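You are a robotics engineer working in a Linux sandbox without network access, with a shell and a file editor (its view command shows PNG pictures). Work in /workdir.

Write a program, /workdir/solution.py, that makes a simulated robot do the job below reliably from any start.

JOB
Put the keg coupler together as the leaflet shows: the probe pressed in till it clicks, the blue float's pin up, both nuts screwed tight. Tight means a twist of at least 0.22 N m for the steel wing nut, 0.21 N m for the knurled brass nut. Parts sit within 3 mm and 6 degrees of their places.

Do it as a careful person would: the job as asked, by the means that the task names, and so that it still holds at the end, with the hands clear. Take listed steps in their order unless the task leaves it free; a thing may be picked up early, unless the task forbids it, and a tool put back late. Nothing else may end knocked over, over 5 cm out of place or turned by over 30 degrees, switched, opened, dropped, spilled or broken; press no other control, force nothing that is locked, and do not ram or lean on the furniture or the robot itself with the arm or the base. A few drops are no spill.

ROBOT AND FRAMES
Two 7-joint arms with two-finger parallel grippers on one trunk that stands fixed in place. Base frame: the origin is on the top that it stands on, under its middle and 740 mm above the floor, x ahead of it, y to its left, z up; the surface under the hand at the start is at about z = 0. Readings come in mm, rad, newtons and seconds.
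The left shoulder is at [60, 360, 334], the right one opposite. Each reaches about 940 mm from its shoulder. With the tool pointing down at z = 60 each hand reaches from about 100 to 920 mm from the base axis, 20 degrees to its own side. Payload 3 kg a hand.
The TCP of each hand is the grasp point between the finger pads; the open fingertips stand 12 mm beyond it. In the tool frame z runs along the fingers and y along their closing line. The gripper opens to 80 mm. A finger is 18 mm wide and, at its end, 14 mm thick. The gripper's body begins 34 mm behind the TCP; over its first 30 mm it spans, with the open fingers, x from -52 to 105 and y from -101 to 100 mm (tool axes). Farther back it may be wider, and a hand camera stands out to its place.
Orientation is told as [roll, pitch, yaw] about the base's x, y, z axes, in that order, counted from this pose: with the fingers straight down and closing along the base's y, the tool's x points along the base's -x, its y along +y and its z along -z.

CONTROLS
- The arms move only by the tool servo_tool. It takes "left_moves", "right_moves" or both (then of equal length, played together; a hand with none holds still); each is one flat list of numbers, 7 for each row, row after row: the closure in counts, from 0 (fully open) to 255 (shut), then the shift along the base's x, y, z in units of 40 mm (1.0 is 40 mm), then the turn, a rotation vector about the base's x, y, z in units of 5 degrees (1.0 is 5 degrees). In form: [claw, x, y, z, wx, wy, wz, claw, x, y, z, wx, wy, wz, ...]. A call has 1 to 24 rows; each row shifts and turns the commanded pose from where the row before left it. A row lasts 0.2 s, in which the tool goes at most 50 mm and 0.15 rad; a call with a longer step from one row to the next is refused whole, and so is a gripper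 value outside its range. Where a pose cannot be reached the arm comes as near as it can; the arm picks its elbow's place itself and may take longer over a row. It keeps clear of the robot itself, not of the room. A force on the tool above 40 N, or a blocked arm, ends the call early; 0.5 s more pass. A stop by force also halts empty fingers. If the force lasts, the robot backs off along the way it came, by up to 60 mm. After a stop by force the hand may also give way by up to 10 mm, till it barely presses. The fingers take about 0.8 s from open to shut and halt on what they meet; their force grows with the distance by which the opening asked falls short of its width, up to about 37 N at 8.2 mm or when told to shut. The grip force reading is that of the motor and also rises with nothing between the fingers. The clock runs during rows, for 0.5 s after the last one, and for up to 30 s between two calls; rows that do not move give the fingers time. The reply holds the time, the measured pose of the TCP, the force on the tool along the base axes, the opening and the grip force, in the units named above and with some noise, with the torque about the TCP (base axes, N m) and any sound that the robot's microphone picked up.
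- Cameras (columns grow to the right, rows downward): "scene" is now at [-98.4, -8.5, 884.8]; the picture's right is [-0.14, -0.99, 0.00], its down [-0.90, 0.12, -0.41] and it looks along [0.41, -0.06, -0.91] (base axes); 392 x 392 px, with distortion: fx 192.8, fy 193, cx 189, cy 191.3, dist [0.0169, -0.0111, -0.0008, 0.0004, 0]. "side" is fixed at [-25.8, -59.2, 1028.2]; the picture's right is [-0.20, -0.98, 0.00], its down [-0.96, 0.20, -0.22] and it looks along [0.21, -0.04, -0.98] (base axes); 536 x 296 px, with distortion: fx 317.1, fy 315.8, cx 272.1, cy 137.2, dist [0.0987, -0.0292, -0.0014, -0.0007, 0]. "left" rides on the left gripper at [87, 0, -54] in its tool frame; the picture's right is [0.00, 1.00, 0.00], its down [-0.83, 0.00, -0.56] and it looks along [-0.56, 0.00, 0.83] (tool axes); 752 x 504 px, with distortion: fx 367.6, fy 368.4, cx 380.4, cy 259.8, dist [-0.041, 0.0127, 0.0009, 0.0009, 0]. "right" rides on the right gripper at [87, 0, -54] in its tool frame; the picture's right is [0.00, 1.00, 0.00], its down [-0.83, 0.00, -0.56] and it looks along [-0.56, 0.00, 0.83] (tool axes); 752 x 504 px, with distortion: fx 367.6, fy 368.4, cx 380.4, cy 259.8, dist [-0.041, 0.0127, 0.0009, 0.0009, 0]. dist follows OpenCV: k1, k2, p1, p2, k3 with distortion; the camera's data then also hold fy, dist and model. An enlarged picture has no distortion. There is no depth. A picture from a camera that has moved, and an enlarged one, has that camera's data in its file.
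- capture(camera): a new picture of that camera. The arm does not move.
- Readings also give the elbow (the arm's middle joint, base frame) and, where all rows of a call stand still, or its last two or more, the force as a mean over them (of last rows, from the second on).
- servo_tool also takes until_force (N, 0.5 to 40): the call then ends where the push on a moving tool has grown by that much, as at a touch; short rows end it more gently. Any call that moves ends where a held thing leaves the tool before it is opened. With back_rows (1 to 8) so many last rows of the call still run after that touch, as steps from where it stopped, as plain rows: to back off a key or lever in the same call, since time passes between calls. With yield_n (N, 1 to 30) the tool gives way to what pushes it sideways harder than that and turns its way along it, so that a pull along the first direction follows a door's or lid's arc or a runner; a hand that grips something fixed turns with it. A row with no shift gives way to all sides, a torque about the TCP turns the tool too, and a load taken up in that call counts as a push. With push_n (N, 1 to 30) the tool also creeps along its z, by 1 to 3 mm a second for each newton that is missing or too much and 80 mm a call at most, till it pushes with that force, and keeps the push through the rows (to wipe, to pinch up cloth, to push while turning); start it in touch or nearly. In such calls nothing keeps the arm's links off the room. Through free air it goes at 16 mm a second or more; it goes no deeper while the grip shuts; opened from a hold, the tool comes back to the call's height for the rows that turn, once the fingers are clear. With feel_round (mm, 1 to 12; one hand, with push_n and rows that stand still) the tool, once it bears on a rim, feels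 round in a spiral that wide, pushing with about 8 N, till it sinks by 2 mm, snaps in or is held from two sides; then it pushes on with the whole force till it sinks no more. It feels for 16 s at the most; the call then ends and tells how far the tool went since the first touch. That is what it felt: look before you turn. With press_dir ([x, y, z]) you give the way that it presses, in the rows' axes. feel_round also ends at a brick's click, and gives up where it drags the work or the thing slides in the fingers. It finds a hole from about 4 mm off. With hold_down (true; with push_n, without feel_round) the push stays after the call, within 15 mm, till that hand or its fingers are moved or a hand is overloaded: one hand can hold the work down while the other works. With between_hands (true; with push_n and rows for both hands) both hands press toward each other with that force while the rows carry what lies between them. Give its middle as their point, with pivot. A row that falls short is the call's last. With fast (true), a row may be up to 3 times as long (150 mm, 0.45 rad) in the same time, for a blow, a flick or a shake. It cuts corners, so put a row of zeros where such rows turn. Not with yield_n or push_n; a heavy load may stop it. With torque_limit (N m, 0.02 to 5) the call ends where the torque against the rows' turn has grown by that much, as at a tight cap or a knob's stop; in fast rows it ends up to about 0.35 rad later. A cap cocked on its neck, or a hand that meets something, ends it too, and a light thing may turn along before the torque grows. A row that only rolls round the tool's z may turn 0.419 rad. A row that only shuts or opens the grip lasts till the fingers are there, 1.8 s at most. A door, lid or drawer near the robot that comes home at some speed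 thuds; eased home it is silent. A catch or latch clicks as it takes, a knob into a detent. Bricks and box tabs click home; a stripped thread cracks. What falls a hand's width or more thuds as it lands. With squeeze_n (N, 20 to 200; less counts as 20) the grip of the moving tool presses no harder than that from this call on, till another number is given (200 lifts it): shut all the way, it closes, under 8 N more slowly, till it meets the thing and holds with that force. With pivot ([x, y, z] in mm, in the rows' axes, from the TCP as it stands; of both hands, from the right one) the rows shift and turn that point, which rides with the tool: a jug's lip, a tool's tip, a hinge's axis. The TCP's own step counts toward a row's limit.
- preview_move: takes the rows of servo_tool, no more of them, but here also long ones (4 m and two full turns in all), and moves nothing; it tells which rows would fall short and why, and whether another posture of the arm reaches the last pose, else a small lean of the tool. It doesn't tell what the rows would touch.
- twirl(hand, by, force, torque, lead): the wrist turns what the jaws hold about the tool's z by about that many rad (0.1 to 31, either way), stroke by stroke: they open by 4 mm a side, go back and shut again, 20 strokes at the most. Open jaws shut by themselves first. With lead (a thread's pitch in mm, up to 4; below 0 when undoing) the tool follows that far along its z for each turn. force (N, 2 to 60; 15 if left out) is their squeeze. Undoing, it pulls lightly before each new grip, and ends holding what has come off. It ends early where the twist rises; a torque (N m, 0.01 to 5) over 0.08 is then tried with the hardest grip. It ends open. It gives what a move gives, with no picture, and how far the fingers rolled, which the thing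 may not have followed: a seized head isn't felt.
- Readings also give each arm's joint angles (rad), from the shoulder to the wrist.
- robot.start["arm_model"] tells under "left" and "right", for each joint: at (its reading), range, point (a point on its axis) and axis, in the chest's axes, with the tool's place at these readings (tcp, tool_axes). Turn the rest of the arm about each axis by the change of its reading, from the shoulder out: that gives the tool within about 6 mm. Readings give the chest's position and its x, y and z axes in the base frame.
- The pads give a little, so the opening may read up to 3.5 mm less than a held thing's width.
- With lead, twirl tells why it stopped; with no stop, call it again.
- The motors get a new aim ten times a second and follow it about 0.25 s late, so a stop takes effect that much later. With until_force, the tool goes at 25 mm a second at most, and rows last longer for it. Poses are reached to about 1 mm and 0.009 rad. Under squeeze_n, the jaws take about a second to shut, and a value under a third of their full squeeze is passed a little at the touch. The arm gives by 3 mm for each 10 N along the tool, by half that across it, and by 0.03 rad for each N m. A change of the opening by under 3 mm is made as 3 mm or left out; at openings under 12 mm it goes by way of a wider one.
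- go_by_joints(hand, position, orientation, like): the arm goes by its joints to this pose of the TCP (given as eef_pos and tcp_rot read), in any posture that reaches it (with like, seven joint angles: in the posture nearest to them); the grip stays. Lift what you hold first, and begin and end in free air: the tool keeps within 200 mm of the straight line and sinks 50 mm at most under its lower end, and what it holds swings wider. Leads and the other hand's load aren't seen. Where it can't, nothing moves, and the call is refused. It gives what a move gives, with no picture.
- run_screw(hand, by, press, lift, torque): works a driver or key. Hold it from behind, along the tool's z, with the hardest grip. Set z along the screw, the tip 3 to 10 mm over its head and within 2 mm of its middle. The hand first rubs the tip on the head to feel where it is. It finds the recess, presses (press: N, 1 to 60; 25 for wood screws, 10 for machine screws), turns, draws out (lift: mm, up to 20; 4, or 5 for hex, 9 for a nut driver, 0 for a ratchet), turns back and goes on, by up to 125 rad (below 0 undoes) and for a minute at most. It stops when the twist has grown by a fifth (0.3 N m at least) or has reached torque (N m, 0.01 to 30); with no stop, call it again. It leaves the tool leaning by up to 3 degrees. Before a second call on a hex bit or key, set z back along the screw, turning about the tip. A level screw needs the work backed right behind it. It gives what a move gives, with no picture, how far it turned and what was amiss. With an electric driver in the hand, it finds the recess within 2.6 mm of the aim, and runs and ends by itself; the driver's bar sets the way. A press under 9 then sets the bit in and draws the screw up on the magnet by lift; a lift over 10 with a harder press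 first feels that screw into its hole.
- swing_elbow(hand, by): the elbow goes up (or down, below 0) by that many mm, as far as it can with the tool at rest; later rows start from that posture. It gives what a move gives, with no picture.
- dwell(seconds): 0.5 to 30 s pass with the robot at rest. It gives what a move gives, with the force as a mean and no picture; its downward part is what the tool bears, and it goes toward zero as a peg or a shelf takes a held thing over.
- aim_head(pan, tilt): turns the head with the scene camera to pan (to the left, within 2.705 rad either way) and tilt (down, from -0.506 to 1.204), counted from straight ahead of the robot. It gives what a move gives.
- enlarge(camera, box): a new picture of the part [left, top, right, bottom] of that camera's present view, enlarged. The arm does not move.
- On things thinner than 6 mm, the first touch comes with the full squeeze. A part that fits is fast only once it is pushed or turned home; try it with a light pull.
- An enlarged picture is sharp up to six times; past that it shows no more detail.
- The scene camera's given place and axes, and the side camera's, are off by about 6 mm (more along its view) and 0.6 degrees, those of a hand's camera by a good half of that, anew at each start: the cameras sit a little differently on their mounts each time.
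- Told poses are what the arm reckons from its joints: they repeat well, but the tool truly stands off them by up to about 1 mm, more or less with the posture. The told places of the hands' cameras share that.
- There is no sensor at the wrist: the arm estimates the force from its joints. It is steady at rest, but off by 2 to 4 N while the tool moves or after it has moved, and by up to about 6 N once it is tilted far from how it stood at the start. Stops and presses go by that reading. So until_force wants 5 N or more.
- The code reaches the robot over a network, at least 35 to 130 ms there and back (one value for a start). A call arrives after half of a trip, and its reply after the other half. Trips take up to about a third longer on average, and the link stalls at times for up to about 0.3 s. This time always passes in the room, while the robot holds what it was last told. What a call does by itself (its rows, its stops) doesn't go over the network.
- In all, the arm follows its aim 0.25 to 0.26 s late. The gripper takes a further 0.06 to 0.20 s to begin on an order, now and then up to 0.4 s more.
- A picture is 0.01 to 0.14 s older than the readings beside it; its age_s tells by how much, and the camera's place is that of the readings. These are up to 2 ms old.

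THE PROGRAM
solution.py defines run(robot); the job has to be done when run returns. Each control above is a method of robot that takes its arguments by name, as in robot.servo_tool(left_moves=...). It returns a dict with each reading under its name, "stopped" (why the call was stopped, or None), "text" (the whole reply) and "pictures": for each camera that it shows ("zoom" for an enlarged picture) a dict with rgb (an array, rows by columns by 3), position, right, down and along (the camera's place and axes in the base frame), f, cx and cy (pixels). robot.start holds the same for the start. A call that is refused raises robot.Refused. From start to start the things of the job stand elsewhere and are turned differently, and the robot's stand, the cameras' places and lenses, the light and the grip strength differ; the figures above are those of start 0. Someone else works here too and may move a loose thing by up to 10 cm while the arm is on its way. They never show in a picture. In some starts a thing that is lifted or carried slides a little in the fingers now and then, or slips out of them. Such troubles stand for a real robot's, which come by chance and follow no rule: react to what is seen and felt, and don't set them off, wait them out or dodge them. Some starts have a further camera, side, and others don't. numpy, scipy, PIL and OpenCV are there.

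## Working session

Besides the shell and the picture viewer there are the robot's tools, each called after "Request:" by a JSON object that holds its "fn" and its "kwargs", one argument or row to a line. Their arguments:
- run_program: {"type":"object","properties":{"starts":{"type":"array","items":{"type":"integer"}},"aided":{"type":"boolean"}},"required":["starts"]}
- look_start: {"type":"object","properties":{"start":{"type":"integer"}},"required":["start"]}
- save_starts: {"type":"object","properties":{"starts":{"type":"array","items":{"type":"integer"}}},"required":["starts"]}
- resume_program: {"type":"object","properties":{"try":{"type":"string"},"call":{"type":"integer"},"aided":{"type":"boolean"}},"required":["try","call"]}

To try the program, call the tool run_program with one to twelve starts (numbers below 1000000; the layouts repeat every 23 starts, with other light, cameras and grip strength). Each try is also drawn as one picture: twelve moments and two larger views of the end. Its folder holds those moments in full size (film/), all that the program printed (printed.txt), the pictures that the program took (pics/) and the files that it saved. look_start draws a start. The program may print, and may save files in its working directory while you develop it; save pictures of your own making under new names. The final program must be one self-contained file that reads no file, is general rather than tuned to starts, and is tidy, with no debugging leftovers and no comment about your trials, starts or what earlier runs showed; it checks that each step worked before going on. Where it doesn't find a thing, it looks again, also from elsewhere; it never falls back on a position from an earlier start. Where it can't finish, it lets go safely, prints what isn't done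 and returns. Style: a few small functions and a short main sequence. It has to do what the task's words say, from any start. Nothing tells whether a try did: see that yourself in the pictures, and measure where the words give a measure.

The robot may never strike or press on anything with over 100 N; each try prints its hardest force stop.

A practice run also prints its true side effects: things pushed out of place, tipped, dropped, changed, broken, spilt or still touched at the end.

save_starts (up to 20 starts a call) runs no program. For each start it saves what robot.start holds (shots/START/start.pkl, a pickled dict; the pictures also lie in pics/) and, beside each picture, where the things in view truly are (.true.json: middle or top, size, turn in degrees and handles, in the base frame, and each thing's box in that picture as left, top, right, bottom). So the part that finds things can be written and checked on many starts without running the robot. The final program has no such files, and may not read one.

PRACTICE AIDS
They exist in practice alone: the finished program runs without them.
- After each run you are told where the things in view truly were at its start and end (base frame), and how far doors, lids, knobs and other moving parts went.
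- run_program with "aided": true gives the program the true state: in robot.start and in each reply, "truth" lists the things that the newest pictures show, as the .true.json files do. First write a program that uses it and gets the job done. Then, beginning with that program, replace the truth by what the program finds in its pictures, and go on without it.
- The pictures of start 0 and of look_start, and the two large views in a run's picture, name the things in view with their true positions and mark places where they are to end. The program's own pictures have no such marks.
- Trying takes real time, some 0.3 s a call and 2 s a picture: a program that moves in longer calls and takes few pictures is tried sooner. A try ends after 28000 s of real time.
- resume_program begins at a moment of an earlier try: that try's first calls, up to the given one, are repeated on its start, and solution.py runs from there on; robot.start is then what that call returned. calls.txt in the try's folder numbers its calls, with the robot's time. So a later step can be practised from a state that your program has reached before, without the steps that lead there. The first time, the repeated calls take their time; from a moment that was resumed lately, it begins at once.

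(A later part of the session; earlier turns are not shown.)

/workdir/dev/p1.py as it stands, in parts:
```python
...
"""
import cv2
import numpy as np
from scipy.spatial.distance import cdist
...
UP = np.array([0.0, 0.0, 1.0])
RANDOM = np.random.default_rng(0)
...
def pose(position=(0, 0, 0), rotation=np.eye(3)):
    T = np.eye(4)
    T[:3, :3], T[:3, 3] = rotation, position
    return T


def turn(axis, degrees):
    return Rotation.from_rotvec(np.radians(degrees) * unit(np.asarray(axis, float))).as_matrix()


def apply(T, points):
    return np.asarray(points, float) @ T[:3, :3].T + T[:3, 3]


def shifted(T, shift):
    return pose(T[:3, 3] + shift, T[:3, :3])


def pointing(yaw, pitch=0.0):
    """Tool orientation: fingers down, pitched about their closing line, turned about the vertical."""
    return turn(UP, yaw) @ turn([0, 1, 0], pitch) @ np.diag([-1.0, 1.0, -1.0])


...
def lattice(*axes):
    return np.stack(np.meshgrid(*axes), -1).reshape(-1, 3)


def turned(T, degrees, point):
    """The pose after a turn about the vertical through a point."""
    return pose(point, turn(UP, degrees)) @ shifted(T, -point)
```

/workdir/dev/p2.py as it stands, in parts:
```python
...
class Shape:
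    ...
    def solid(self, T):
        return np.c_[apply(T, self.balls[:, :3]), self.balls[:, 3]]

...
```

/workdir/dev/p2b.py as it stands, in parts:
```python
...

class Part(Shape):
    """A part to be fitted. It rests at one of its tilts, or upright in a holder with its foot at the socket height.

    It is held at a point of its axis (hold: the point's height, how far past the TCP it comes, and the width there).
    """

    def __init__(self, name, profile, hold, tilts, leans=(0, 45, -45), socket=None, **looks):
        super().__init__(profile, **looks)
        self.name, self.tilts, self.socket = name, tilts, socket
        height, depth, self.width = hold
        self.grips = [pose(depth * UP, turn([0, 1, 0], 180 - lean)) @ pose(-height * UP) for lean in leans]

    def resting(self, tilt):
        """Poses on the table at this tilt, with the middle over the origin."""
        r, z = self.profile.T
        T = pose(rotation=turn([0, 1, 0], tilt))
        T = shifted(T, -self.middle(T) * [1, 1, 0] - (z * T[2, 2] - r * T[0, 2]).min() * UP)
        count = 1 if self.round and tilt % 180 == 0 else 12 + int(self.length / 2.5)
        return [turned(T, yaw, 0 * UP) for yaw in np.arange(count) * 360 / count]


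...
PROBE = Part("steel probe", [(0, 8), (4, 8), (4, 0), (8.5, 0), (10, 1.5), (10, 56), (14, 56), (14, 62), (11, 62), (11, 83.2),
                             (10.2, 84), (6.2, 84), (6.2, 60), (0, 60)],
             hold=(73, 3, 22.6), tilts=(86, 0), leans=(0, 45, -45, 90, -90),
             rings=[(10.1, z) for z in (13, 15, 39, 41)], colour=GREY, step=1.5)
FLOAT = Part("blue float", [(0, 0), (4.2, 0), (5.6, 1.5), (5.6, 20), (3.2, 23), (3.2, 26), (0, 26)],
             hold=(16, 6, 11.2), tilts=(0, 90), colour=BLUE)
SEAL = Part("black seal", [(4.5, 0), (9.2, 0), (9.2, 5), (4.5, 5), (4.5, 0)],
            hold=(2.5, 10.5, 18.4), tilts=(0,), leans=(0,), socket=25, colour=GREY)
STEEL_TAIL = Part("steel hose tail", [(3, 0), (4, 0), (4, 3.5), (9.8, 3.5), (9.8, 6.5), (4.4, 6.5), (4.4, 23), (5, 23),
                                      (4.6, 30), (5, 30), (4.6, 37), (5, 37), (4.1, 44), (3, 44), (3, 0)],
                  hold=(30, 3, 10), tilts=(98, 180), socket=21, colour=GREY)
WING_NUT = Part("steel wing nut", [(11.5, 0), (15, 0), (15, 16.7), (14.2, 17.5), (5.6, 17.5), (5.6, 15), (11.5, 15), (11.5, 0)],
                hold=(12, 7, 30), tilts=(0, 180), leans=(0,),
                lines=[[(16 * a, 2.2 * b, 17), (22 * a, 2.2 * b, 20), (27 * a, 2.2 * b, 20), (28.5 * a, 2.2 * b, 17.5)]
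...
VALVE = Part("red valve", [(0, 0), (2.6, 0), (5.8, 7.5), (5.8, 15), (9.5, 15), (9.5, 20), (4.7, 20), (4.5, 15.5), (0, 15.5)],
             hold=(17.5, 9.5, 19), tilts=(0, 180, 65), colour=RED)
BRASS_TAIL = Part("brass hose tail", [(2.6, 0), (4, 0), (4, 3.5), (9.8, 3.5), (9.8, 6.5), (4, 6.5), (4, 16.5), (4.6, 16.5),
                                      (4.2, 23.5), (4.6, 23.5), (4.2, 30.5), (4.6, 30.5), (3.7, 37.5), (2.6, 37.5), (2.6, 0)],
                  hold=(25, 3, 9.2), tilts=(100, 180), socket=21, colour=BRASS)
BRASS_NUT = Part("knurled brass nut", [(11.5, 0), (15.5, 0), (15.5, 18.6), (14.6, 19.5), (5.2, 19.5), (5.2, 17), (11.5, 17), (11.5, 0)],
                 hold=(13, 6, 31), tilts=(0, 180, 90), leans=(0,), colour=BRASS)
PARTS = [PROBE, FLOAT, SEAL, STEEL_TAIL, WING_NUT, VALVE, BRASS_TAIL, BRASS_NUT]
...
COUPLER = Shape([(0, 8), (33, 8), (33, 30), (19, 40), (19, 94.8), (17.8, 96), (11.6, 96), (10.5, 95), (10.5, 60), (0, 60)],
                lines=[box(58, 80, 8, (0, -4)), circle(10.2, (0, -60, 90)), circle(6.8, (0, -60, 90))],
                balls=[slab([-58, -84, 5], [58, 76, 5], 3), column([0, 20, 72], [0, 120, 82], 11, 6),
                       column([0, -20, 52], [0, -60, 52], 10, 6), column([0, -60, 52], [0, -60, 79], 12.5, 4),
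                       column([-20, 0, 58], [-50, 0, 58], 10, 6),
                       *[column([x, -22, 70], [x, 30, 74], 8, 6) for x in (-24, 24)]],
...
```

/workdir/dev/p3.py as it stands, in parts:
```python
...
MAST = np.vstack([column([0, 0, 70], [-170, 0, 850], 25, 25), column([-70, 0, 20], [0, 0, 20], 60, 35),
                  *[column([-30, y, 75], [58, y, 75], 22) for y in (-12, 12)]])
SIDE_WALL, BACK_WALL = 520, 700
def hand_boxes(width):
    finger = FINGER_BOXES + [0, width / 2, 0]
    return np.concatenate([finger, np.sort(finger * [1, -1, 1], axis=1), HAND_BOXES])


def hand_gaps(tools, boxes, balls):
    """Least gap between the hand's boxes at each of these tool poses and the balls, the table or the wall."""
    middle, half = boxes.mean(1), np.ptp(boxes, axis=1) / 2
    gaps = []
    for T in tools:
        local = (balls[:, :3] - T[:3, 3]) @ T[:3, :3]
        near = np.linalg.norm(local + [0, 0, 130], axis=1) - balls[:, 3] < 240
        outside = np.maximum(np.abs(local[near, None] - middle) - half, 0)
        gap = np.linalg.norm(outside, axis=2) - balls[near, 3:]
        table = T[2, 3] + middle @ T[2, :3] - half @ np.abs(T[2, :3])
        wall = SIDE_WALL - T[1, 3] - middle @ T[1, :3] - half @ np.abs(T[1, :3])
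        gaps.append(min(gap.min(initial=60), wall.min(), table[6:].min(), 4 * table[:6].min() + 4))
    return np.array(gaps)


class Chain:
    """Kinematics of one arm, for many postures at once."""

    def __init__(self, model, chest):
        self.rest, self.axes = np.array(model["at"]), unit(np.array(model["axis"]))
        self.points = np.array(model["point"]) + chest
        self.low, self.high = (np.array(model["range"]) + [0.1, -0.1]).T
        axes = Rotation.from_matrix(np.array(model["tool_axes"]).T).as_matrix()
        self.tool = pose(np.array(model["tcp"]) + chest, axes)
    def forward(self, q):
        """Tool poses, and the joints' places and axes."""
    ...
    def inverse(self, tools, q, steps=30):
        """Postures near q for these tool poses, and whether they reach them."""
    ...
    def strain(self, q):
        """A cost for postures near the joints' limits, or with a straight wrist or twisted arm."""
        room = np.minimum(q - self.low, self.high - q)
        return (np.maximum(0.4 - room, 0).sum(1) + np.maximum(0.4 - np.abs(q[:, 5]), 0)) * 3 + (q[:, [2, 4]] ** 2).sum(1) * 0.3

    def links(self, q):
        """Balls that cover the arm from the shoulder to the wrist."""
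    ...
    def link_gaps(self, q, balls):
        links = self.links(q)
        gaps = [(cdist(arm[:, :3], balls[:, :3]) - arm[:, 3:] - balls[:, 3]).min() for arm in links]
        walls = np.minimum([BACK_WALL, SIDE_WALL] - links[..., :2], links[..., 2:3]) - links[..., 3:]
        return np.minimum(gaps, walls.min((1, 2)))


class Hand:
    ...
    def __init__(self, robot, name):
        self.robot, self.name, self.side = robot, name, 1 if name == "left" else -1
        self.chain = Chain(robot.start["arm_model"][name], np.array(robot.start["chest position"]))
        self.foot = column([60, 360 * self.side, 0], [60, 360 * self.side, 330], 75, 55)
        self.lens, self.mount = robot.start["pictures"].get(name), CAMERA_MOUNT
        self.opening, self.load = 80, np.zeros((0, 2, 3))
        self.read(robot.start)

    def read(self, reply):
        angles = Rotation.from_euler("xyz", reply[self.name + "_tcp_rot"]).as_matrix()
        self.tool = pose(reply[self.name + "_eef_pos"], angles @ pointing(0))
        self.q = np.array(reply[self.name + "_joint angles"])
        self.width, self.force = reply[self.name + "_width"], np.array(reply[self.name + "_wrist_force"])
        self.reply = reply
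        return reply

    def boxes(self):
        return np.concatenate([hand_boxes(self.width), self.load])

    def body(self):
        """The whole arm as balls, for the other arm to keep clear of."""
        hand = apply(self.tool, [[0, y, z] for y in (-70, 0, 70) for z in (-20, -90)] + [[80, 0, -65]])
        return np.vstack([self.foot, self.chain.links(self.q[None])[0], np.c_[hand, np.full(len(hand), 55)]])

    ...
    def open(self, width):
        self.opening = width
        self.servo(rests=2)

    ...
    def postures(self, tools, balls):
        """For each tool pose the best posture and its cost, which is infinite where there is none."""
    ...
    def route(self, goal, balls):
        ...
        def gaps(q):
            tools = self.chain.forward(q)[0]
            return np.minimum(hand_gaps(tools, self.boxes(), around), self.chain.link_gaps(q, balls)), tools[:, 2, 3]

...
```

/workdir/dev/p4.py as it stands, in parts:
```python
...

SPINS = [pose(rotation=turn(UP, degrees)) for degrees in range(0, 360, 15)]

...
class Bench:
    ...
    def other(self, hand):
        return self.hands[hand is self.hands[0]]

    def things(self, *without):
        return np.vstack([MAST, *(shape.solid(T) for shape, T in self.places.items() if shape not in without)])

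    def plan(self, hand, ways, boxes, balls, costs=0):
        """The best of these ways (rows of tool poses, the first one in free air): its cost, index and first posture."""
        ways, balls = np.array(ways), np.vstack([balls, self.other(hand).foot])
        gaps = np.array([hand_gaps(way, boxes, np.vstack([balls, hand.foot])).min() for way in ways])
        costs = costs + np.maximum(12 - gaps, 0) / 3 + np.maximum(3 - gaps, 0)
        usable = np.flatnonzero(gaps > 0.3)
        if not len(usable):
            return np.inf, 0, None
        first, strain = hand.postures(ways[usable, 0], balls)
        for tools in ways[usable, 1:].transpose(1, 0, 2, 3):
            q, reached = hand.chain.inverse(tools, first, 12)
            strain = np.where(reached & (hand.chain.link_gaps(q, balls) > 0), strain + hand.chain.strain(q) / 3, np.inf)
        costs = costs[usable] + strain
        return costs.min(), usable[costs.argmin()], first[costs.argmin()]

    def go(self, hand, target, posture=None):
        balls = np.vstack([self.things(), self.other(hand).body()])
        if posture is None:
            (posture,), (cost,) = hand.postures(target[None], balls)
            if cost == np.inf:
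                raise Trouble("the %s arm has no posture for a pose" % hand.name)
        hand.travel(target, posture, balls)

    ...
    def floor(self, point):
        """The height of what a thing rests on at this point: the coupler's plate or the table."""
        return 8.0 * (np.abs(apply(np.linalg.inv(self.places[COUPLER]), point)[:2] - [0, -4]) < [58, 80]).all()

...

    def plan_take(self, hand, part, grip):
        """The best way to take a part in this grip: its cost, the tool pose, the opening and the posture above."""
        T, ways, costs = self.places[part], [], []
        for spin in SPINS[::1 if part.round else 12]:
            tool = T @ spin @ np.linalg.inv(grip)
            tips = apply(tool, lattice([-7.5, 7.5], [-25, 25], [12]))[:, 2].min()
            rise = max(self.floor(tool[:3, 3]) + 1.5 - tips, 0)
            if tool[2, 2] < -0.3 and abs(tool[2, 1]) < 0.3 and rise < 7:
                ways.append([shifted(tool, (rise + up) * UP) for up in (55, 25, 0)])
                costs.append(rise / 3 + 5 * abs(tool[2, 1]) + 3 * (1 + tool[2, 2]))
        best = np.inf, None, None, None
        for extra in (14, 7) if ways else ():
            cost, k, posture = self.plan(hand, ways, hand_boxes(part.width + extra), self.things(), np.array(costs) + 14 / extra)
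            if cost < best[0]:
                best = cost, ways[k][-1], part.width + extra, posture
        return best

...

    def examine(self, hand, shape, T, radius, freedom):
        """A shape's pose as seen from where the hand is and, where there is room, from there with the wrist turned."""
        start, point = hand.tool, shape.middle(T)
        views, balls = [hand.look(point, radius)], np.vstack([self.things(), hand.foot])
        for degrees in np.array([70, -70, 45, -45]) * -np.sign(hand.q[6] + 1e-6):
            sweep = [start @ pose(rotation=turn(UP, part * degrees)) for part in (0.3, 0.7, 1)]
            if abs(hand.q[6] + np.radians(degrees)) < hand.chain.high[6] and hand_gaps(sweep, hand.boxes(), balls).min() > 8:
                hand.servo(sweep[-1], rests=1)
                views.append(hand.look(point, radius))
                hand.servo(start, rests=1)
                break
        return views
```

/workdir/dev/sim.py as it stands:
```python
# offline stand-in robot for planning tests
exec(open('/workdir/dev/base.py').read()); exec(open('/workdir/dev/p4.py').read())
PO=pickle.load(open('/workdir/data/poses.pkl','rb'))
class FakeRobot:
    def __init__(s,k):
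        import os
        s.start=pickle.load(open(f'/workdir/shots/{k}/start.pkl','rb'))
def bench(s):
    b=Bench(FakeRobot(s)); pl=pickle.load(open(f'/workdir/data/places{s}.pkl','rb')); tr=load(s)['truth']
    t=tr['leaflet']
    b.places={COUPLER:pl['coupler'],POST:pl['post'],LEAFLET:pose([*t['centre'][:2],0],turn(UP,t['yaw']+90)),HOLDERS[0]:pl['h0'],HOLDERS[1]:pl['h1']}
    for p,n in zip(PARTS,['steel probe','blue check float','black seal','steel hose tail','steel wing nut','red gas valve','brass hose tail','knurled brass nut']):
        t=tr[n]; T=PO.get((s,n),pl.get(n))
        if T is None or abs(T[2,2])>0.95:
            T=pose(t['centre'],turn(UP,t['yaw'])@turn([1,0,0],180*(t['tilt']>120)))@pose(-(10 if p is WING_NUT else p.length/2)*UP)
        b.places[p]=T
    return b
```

View /tmp/m.png

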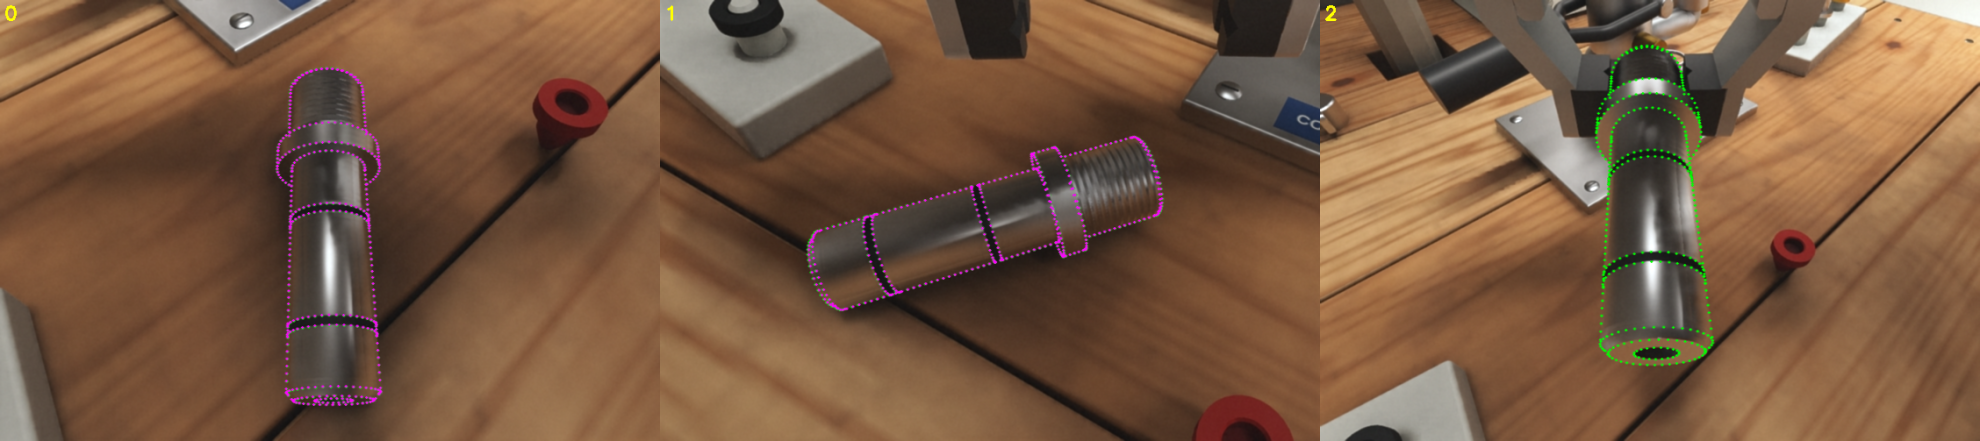

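```bash
cd /workdir; cat > /tmp/e.py <<'E'
exec(open('/workdir/dev/sim.py').read())
b=bench(5); L,R=b.hands
L.q=np.array([-0.007, -1.162, 0.002, 2.602, 0.005, 1.707, -0.791]); L.tool=L.chain.forward(L.q[None])[0][0]
R.q=np.array([1.491, 0.405, -0.243, 2.599, 0.201, 0.182, 1.78]); T=shifted(R.chain.forward(R.q[None])[0][0],80*UP); R.q=R.chain.inverse(T[None],R.q[None])[0][0]; R.tool=T; R.width=21
G=PROBE.grips[4]; del b.places[PROBE]
R.load=np.array([[apply(G,PROBE.balls[:,:3]).min(0),apply(G,PROBE.balls[:,:3]).max(0)]])
goal=np.array([ 2.27, -1.28, -1.9,   2.29,  0.15,  1.28, -2.02])
balls=np.vstack([b.things(),L.body()])
q=np.linspace(R.q,goal,15); T=R.chain.forward(q)[0]
print(np.c_[T[:,:3,3],T[:,:3,2],hand_gaps(T,R.boxes(),np.vstack([balls,R.foot])),R.chain.link_gaps(q,balls)])
print(R.chain.links(goal[None])[0].round())
seat=b.places[COUPLER]@pose(125*UP)
for h in b.hands:
  for g in PROBE.grips[3:]:
    tools=np.array([seat@sp@np.linalg.inv(g) for sp in SPINS]); q,c=h.postures(tools,b.things())
    print(h.name); 
    for t,qq,cc in zip(tools,q,c):
        if cc<np.inf: print(t[:3,2],qq,round(cc,1),h.chain.link_gaps(qq[None],b.things()).round())
E
OMP_NUM_THREADS=1 python3 /tmp/e.py
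```

```text
[[222.52  24.93  98.9    0.05  -0.05  -1.    50.66  92.02]
 [244.84  36.95 140.84   0.02   0.02  -1.    60.   122.66]
 [265.11  42.71 180.53  -0.01   0.09  -1.    60.   149.52]
 [283.69  42.81 216.36  -0.06   0.16  -0.99  60.   178.31]
 [300.84  38.12 247.    -0.12   0.23  -0.97  60.   161.43]
 [316.61  29.7  271.38  -0.2    0.29  -0.94  60.   140.16]
 [330.89  18.72 288.82  -0.28   0.36  -0.89  60.   121.63]
 [343.37   6.36 298.93  -0.36   0.42  -0.83  60.   106.91]
 [353.57  -6.28 301.71  -0.45   0.47  -0.76  60.    97.12]
 [360.9  -18.24 297.44  -0.55   0.51  -0.67  60.    91.98]
 [364.67 -28.76 286.72  -0.63   0.53  -0.56  57.33  90.88]
 [364.2  -37.35 270.4   -0.71   0.55  -0.44  47.87  92.68]
 [358.82 -43.79 249.51  -0.78   0.55  -0.3   43.87  96.37]
 [347.99 -48.11 225.24  -0.83   0.53  -0.16  22.64 102.16]
 [331.3  -50.64 198.86  -0.87   0.5   -0.     1.87  82.52]]
[[ 177. -499.  388.   72.]
 [ 255. -592.  425.   72.]
 [ 316. -568.  354.   65.]
 [ 323. -527.  444.   65.]
 [ 357. -466.  359.   70.]
 [ 395. -385.  318.   70.]
 [ 419. -329.  220.   52.]
 [ 433. -304.  278.   52.]
 [ 447. -279.  337.   52.]
 [ 457. -247.  180.   52.]
 [ 471. -223.  238.   52.]
 [ 485. -198.  296.   52.]
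 [ 418. -101.  199.   50.]]
left
[-0.71 -0.71  0.  ] [-0.21  0.6   0.78  2.25  1.11  1.35  0.55] 3.2 [10.]
[-0.5  -0.86  0.  ] [0.33 0.35 0.22 2.41 1.55 1.5  0.39] 1.4 [48.]
[-0.26 -0.97  0.  ] [0.28 0.27 0.31 2.56 1.85 1.4  0.29] 1.8 [60.]
[-0. -1.  0.] [0.4  0.18 0.27 2.68 2.2  1.36 0.2 ] 2.6 [56.]
[ 0.26 -0.97  0.  ] [-0.25  0.24  0.99  2.75  2.54  1.25 -0.02] 4.2 [60.]
[ 0.86 -0.5   0.  ] [ 1.31  0.15 -0.05  2.73 -2.39  1.37 -0.17] 3.2 [83.]
[ 0.97 -0.26  0.  ] [ 1.41  0.22 -0.05  2.62 -2.03  1.42 -0.27] 2.2 [83.]
[ 1. -0.  0.] [ 1.51  0.3  -0.09  2.48 -1.71  1.49 -0.35] 1.6 [83.]
[0.97 0.26 0.  ] [ 1.61  0.4  -0.17  2.32 -1.42  1.57 -0.43] 1.3 [62.]
[0.87 0.5  0.  ] [ 1.54  0.51 -0.12  2.13 -1.2   1.71 -0.49] 1.1 [60.]
[0.71 0.71 0.  ] [ 1.49  0.62 -0.1   1.93 -1.01  1.86 -0.53] 1.0 [78.]
[0.5  0.86 0.  ] [ 1.43  0.73 -0.09  1.71 -0.85  2.03 -0.55] 0.9 [70.]
[0.26 0.97 0.  ] [ 1.35  0.85 -0.08  1.49 -0.69  2.21 -0.53] 0.9 [66.]
[0. 1. 0.] [ 1.27  0.97 -0.08  1.26 -0.53  2.39 -0.47] 0.8 [64.]
[-0.26  0.97  0.  ] [ 1.18  1.08 -0.1   1.05 -0.32  2.55 -0.35] 0.8 [66.]
[-0.5   0.87  0.  ] [ 1.08  1.15 -0.12  0.9  -0.04  2.66 -0.14] 0.9 [70.]
[-0.71  0.71  0.  ] [ 0.97  1.12 -0.11  0.95  0.27  2.64  0.14] 0.9 [52.]
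[-0.86  0.5   0.  ] [ 1.26  1.22 -0.8   1.06  0.78  2.73 -0.04] 2.0 [33.]
[-0.97  0.26  0.  ] [-1.69 -1.56  1.7   1.2   1.38  3.02 -0.14] 6.5 [9.]
left
[ 1. -0. -0.] [-0.55 -0.76  1.96  2.49 -1.37  0.9  -3.51] 5.4 [15.]
[ 0.87  0.5  -0.  ] [ 0.62  0.75  0.89  2.11 -1.54  2.2  -3.55] 3.1 [79.]
[ 0.71  0.71 -0.  ] [ 0.89  0.72  0.58  1.9  -1.25  2.16 -3.55] 2.7 [78.]
[ 0.5   0.86 -0.  ] [ 0.95  0.81  0.5   1.67 -1.07  2.28 -3.53] 2.5 [70.]
[ 0.26  0.97 -0.  ] [ 0.69  1.1   0.86  1.4  -1.1   2.62 -3.32] 2.1 [66.]
[ 0.  1. -0.] [ 0.74  1.16  0.77  1.17 -0.87  2.67 -3.21] 1.7 [64.]
[-0.26  0.97 -0.  ] [ 0.87  1.14  0.43  1.   -0.51  2.66 -3.2 ] 1.4 [66.]
[-0.5   0.87 -0.  ] [ 0.81  1.19  0.38  0.89 -0.2   2.69 -2.96] 1.2 [70.]
[-0.71  0.71 -0.  ] [ 0.96  1.12 -0.11  0.95  0.27  2.64 -3.  ] 1.0 [51.]
[-0.71 -0.71 -0.  ] [-0.24  0.62  0.82  2.26  1.09  1.33 -2.58] 3.2 [11.]
[-0.5  -0.86 -0.  ] [ 0.32  0.35  0.23  2.41  1.55  1.49 -2.75] 1.5 [48.]
[-0.26 -0.97 -0.  ] [ 0.35  0.26  0.24  2.56  1.85  1.41 -2.85] 1.9 [59.]
[-0. -1. -0.] [ 0.42  0.18  0.25  2.68  2.2   1.37 -2.94] 2.8 [56.]
[ 0.26 -0.97 -0.  ] [-0.2   0.22  0.94  2.75  2.54  1.26 -3.15] 4.4 [59.]
[ 0.5  -0.87 -0.  ] [-0.42 -1.25  1.9   2.77 -2.74  1.13 -2.04] 6.2 [38.]
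[ 0.97 -0.26 -0.  ] [-0.39 -1.04  1.79  2.57 -1.68  0.55 -3.17] 5.0 [8.]
right
[-1.  0.  0.] [-0.06  0.77  0.64  1.88  0.43  1.94  0.63] 3.2 [5.]
[-0.87 -0.5   0.  ] [-1.51 -1.63  1.72  1.41  0.5   2.8  -1.08] 6.5 [5.]
[-0.71 -0.71  0.  ] [-1.52 -1.25  2.07  1.48  0.3   2.51 -0.76] 3.2 [33.]
[-0.5  -0.86  0.  ] [ 1.45  0.93 -0.64  1.55 -0.01  2.33 -0.5 ] 1.0 [60.]
[-0.26 -0.97  0.  ] [ 1.1   0.76 -0.07  1.63 -0.34  2.28 -0.28] 0.8 [60.]
[-0. -1.  0.] [ 1.28  0.7  -0.16  1.77 -0.5   2.15 -0.4 ] 0.9 [56.]
[ 0.26 -0.97  0.  ] [ 1.36  0.61 -0.15  1.93 -0.67  2.02 -0.43] 0.9 [60.]
[ 0.5  -0.87  0.  ] [ 1.66  0.55 -0.38  2.11 -0.77  1.81 -0.5 ] 1.0 [68.]
[ 0.71 -0.71  0.  ] [ 1.64  0.43 -0.3   2.28 -0.99  1.72 -0.44] 1.0 [71.]
[ 0.86 -0.5   0.  ] [ 1.57  0.33 -0.19  2.45 -1.22  1.64 -0.37] 1.2 [65.]
[ 0.97 -0.26  0.  ] [ 1.64  0.23 -0.24  2.61 -1.46  1.55 -0.31] 1.6 [83.]
[ 1. -0.  0.] [ 1.7   0.14 -0.33  2.77 -1.75  1.48 -0.23] 2.4 [83.]
[0.97 0.26 0.  ] [ 1.26  0.05  0.03  2.9  -2.11  1.47 -0.17] 3.2 [83.]
[0.26 0.97 0.  ] [ 2.09 -0.25 -1.67  2.94  2.22  1.27 -0.01] 4.4 [66.]
[0. 1. 0.] [0.29 0.08 0.09 2.84 1.94 1.49 0.2 ] 2.8 [64.]
[-0.26  0.97  0.  ] [ 0.4   0.17 -0.08  2.7   1.64  1.57  0.27] 2.0 [66.]
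[-0.5   0.87  0.  ] [0.27 0.27 0.04 2.54 1.37 1.63 0.33] 1.3 [70.]
[-0.71  0.71  0.  ] [0.26 0.37 0.08 2.37 1.14 1.72 0.38] 1.1 [78.]
[-0.86  0.5   0.  ] [0.31 0.46 0.08 2.19 0.95 1.84 0.41] 1.0 [83.]
[-0.97  0.26  0.  ] [0.02 0.61 0.45 2.04 0.67 1.85 0.53] 0.9 [49.]
right
[ 1. -0. -0.] [-0.33 -0.76  1.78  2.76 -1.46  0.84 -3.35] 4.5 [48.]
[ 0.97  0.26 -0.  ] [-0.24 -1.06  1.73  2.82 -1.83  0.55 -2.94] 5.5 [22.]
[ 0.87  0.5  -0.  ] [-0.21 -1.22  1.82  2.85 -2.28  0.58 -2.38] 5.9 [27.]
[ 0.26  0.97 -0.  ] [ 2.02 -0.6  -1.7   2.9   2.13  0.99 -3.33] 5.3 [66.]
[ 0.  1. -0.] [ 0.38  0.08 -0.    2.84  1.94  1.49 -2.94] 3.4 [64.]
[-0.26  0.97 -0.  ] [ 0.26  0.17  0.06  2.7   1.63  1.54 -2.87] 2.6 [66.]
[-0.5   0.87 -0.  ] [ 0.23  0.27  0.08  2.54  1.36  1.62 -2.81] 1.9 [70.]
[-0.71  0.71 -0.  ] [ 0.24  0.37  0.1   2.37  1.14  1.72 -2.76] 1.7 [78.]
[-0.86  0.5  -0.  ] [ 0.26  0.47  0.13  2.19  0.94  1.82 -2.72] 1.6 [83.]
[-0.97  0.26 -0.  ] [ 0.22  0.57  0.24  2.03  0.73  1.92 -2.68] 1.5 [42.]
[-1.  0. -0.] [-0.23  0.89  0.84  1.9   0.33  1.88 -2.38] 2.9 [19.]
[-0.5  -0.86 -0.  ] [ 1.12  0.82 -0.23  1.55 -0.11  2.35 -3.38] 2.6 [34.]
[-0.26 -0.97 -0.  ] [ 0.72  0.81  0.38  1.6  -0.45  2.37 -3.19] 1.7 [59.]
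[-0. -1. -0.] [ 0.44  0.94  0.84  1.69 -0.76  2.49 -3.06] 1.9 [56.]
[ 0.26 -0.97 -0.  ] [ 0.4   0.94  0.96  1.84 -0.98  2.49 -3.14] 2.1 [59.]
[ 0.5  -0.87 -0.  ] [ 0.39  0.88  1.01  2.03 -1.17  2.43 -3.25] 2.5 [68.]
[ 0.71 -0.71 -0.  ] [ 0.89  0.47  0.47  2.25 -1.15  1.97 -3.46] 2.9 [79.]
[ 0.86 -0.5  -0.  ] [ 1.22  0.33  0.17  2.44 -1.28  1.74 -3.48] 2.9 [66.]
[ 0.97 -0.26 -0.  ] [ 1.55  0.23 -0.15  2.61 -1.47  1.57 -3.45] 3.2 [83.]
```

```bash
cd /workdir/dev; python3 - <<'E'
p=open('p2b.py').read()
a=p.index('class Part'); b=p.index('    def resting')
p=p[:a]+'''class Part(Shape):
    """A part to be fitted. It rests at one of its tilts, or upright in a holder with its foot at the socket height.

    Holds are the places on its axis where it can be gripped, as (height, width, cost); depth tells how far past the
    TCP such a place comes to lie.
    """

    def __init__(self, name, profile, holds, depth, tilts, socket=None, **looks):
        super().__init__(profile, **looks)
        self.name, self.holds, self.depth, self.tilts, self.socket = name, holds, depth, tilts, socket

'''+p[b:]
p=p.replace("hold=(73, 3, 22.6), tilts=(86, 0), leans=(0, 45, -45, 90, -90),","holds=[(73, 22.6, 0), (81, 22.6, 2), (59, 28, 3), (45, 20, 2), (33, 20, 8), (21, 20, 9), (9, 20, 10)],\n             depth=3, tilts=(86, 0),")
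p=p.replace("hold=(16, 6, 11.2),","holds=[(16, 11.2, 0), (8, 11.2, 9)], depth=5,")
p=p.replace("hold=(2.5, 10.5, 18.4), tilts=(0,), leans=(0,),","holds=[(2.5, 18.4, 0)], depth=10.5, tilts=(0,),")
p=p.replace("hold=(30, 3, 10),","holds=[(30, 10, 0), (38, 10, 2), (5, 19.6, 9)], depth=3,")
p=p.replace("hold=(12, 7, 30), tilts=(0, 180), leans=(0,),","holds=[(11, 30, 0)], depth=7, tilts=(0, 180),")
p=p.replace("hold=(17.5, 9.5, 19),","holds=[(17.5, 19, 0), (9, 11.6, 9)], depth=8,")
p=p.replace("hold=(25, 3, 9.2),","holds=[(25, 9.2, 0), (32, 9.2, 2), (5, 19.6, 9)], depth=3,")
p=p.replace("hold=(13, 6, 31), tilts=(0, 180, 90), leans=(0,),","holds=[(12, 31, 0)], depth=7, tilts=(0, 180, 90),")
open('p2b.py','w').write(p)

p=open('p1.py').read()
p=p.replace("import cv2\n","from collections import namedtuple\nfrom itertools import product\n\nimport cv2\n")
open('p1.py','w').write(p)

p=open('p4.py').read()
a=p.index('    def plan(self'); b=p.index('    def go(self')
p=p[:a]+'''    def plan(self, hands, ways, *without):
        """Of these ways the best that one of the hands can go: the cost, hand, way and first posture."""
        things, ways, best = self.things(*without), sorted(ways, key=lambda way: way.cost), (np.inf, None, None, None)
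        balls = np.vstack([things, *(hand.foot for hand in self.hands)])
        for batch in (ways[k:k + 40] for k in range(0, len(ways), 40)):
            batch = [way for way in batch if way.cost + 4 < best[0] and hand_gaps(way.tools[-1:], way.width, balls) > 0.5]
            for hand in hands if batch else ():
                gaps = np.array([hand_gaps(way.tools, way.width, balls) for way in batch])
                tools, room = np.array([way.tools for way in batch]), np.vstack([things, self.other(hand).foot])
                first, costs = hand.postures(tools[:, 0], room)
                costs += [way.cost for way in batch] + np.maximum(25 - gaps[:, 0], 0) / 5
                costs += np.interp(gaps.min(1), [0.5, 1, 3, 6, 15], [99, 12, 5, 2, 0])
                for later in tools[:, 1:].transpose(1, 0, 2, 3):
                    q, reached = hand.chain.inverse(later, first, 12)
                    costs += np.where(reached & (hand.chain.link_gaps(q, room) > 3), hand.chain.strain(q) / 4, np.inf)
                if costs.min() < min(best[0], 99):
                    best = costs.min(), hand, batch[costs.argmin()], first[costs.argmin()]
        return best

'''+p[b:]
a=p.index('    def plan_take'); b=p.index('    def examine')
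p=p[:a]+'''    def ways_to_take(self, part):
        """All ways to come down on a part and grip it; a lying part may be gripped askew, which turns it."""
        T, ways = self.places[part], []
        skews = [0] if abs(T[2, 2]) > 0.95 else [0, 15, -15, 30, -30]
        for (height, width, cost), (lean, lean_cost), side in product(part.holds, LEANS.items(), (1, -1)):
            grip = pose(part.depth * UP, turn([0, 1, 0], 180 - side * lean)) @ pose(-height * UP)
            if (side < 0 and lean % 180 == 0) or box_gaps(hand_boxes(width + 3), part.solid(grip)) <= 0:
                continue
            for skew, spin in product(skews, SPINS[::1 if part.round else 12]):
                tool = turned(T, skew, apply(T, height * UP)) @ spin @ np.linalg.inv(grip)
                if tool[2, 2] > -0.4 or abs(tool[2, 1]) > 0.3:
                    continue
                for spare in (14, 7):
                    opening = width + spare + 0.5 * abs(skew)
                    tips = apply(tool, lattice([-7.5, 7.5], np.array([-1, 1]) * (opening / 2 + 12), [12]))
                    rise = max(self.floor(tool[:3, 3]) + 1.5 - tips[:, 2].min(), 0)
                    if rise < 7:
                        total = cost + lean_cost + abs(skew) / 6 + 14 / spare + rise / 2 + 6 * abs(tool[2, 1]) + 3 * (1 + tool[2, 2])
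                        tools = [shifted(tool, rise * UP) @ pose(-back * UP) for back in (55, 25, 0)]
                        ways.append(Way(total + 0.3 * RANDOM.random(), tools, opening, skew, height, width))
        return ways

    def ways_to_put(self, grip, seats, width, rise):
        tools = [seat @ spin @ np.linalg.inv(grip) for seat in seats for spin in SPINS]
        return [Way(0, [shifted(tool, up * UP) for up in (rise, rise / 2, 0)], width, 0, 0, 0) for tool in tools]

'''+p[b:]
p=p.replace('''SPINS = [''','''Way = namedtuple("Way", "cost tools width skew height thickness")
LEANS = {0: 0, 22: 3, 45: 2, 68: 4, 90: 2, 112: 12, 135: 11, 158: 12, 180: 14}   # degrees between fingers and part: cost
SPINS = [''')
p=p.replace("hand_gaps(sweep, hand.boxes(), balls)","hand_gaps(sweep, hand.width, balls, hand.load)")
open('p4.py','w').write(p)

p=open('p3.py').read()
a=p.index('def hand_gaps'); b=p.index('class Chain')
p=p[:a]+'''def box_gaps(boxes, balls):
    """The least gap between boxes and balls."""
    outside = np.maximum(np.maximum(boxes[:, 0] - balls[:, None, :3], balls[:, None, :3] - boxes[:, 1]), 0)
    return (np.sqrt(np.einsum("ijk,ijk->ij", outside, outside)) - balls[:, 3:]).min(initial=60)


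def hand_gaps(tools, width, balls, load=()):
    """For each tool pose, the least gap between the hand with its load and the balls, the table or the wall."""
    boxes, gaps = np.array([*hand_boxes(width), *load]), []
    middle, half = boxes.mean(1), np.ptp(boxes, axis=1) / 2
    for T in tools:
        local = np.c_[(balls[:, :3] - T[:3, 3]) @ T[:3, :3], balls[:, 3]]
        near = (np.abs(local[:, :3] - [28, 0, -115]) - local[:, 3:] < [140, 135, 225]).all(1)
        table = T[2, 3] + middle @ T[2, :3] - half @ np.abs(T[2, :3])
        wall = SIDE_WALL - T[1, 3] - middle @ T[1, :3] - half @ np.abs(T[1, :3])
        gaps.append(min(box_gaps(boxes, local[near]), wall.min(), table[6:].min(), 6 * table[:6].min() + 8))
    return np.array(gaps)


'''+p[b:]
p=p.replace('''    def boxes(self):
        return np.concatenate([hand_boxes(self.width), self.load])

''','')
p=p.replace("hand_gaps(tools, self.boxes(), around)","hand_gaps(tools, self.width, around, self.load)")
p=p.replace("self.opening, self.load = 80, np.zeros((0, 2, 3))","self.opening, self.load = 80, []")
open('p3.py','w').write(p)
E
cat > /tmp/e.py <<'E'
exec(open('/workdir/dev/sim.py').read())
for s in map(int,sys.argv[1:]):
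    b=bench(s); out=[]; t=time.time()
    for h in b.hands:
        h.tool=pose([260, 360 * h.side, 460], pointing(-45 * h.side)); h.q=h.postures(h.tool[None],MAST)[0][0]
    for p,z,y in zip(PARTS,(40,100,124,124,117,75,92,82),(0,0,0,0,0,-60,-60,-60)):
        c,h,w,q=b.plan(b.hands,b.ways_to_take(p))
        if h is None: out.append(p.name.split()[-1]+' NONE')
        else:
            lean=np.degrees(np.arccos(-w.tools[-1][:3,2]@b.places[p][:3,2]))
            gap=hand_gaps(w.tools,w.width,b.things(p)).min()
            if c>9 or p is PROBE: out.append('%s %.0f %s h%d l%d s%d w%d g%d'%(p.name.split()[-1],c,h.name[0],w.height,lean,w.skew,w.width-w.thickness,gap))
        b.places[p]=b.places[COUPLER]@pose([0,y,z])
    print(s,round(time.time()-t),' | '.join(out),flush=True)
E
export OMP_NUM_THREADS=1; (python3 /tmp/e.py $(seq 0 11) > /tmp/o1 2>&1 & python3 /tmp/e.py $(seq 12 22) > /tmp/o2 2>&1; wait); cat /tmp/o1 /tmp/o2
```

```text
0 5 probe 13 l h81 l50 s15 w21 g6 | nut NONE
/tmp/e.py:10: RuntimeWarning: invalid value encountered in arccos
  lean=np.degrees(np.arccos(-w.tools[-1][:3,2]@b.places[p][:3,2]))
1 3 probe 13 r h73 l51 s-30 w29 g18
2 4 probe 20 r h81 l44 s-30 w29 g5 | valve 19 l h17 l157 s0 w14 g9
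3 3 probe 8 r h81 l90 s0 w14 g32 | nut NONE
4 3 probe 11 l h73 l89 s-15 w21 g11
5 3 probe 10 l h81 l89 s0 w14 g15
6 3 probe 9 l h81 l90 s0 w14 g6 | valve NONE
7 3 probe 16 r h21 l90 s0 w14 g7
8 3 probe 8 r h81 l90 s0 w14 g33 | nut NONE | valve NONE
9 3 probe 12 r h73 l90 s0 w14 g3
10 3 probe 9 l h81 l90 s0 w14 g8
11 4 probe 14 r h59 l90 s0 w14 g5 | float 11 r h16 l89 s0 w14 g7
/tmp/e.py:10: RuntimeWarning: invalid value encountered in arccos
  lean=np.degrees(np.arccos(-w.tools[-1][:3,2]@b.places[p][:3,2]))
12 4 probe 11 l h73 l67 s0 w14 g3
13 4 probe 8 l h81 l90 s0 w14 g23
14 4 probe 8 r h81 l89 s0 w14 g43 | nut 10 r h11 l0 s0 w14 g2
15 3 probe 8 r h73 l90 s0 w14 g5 | nut 13 r h12 l22 s0 w14 g3
Traceback (most recent call last):
  File "/tmp/e.py", line 12, in <module>
    if c>9 or p is PROBE: out.append('%s %.0f %s h%d l%d s%d w%d g%d'%(p.name.split()[-1],c,h.name[0],w.height,lean,w.skew,w.width-w.thickness,gap))
                                     ~~~~~~~~~~~~~~~~~~~~~~~~~~~~~~~~^~~~~~~~~~~~~~~~~~~~~~~~~~~~~~~~~~~~~~~~~~~~~~~~~~~~~~~~~~~~~~~~~~~~~~~~~~~~~~
ValueError: cannot convert float NaN to integer
```

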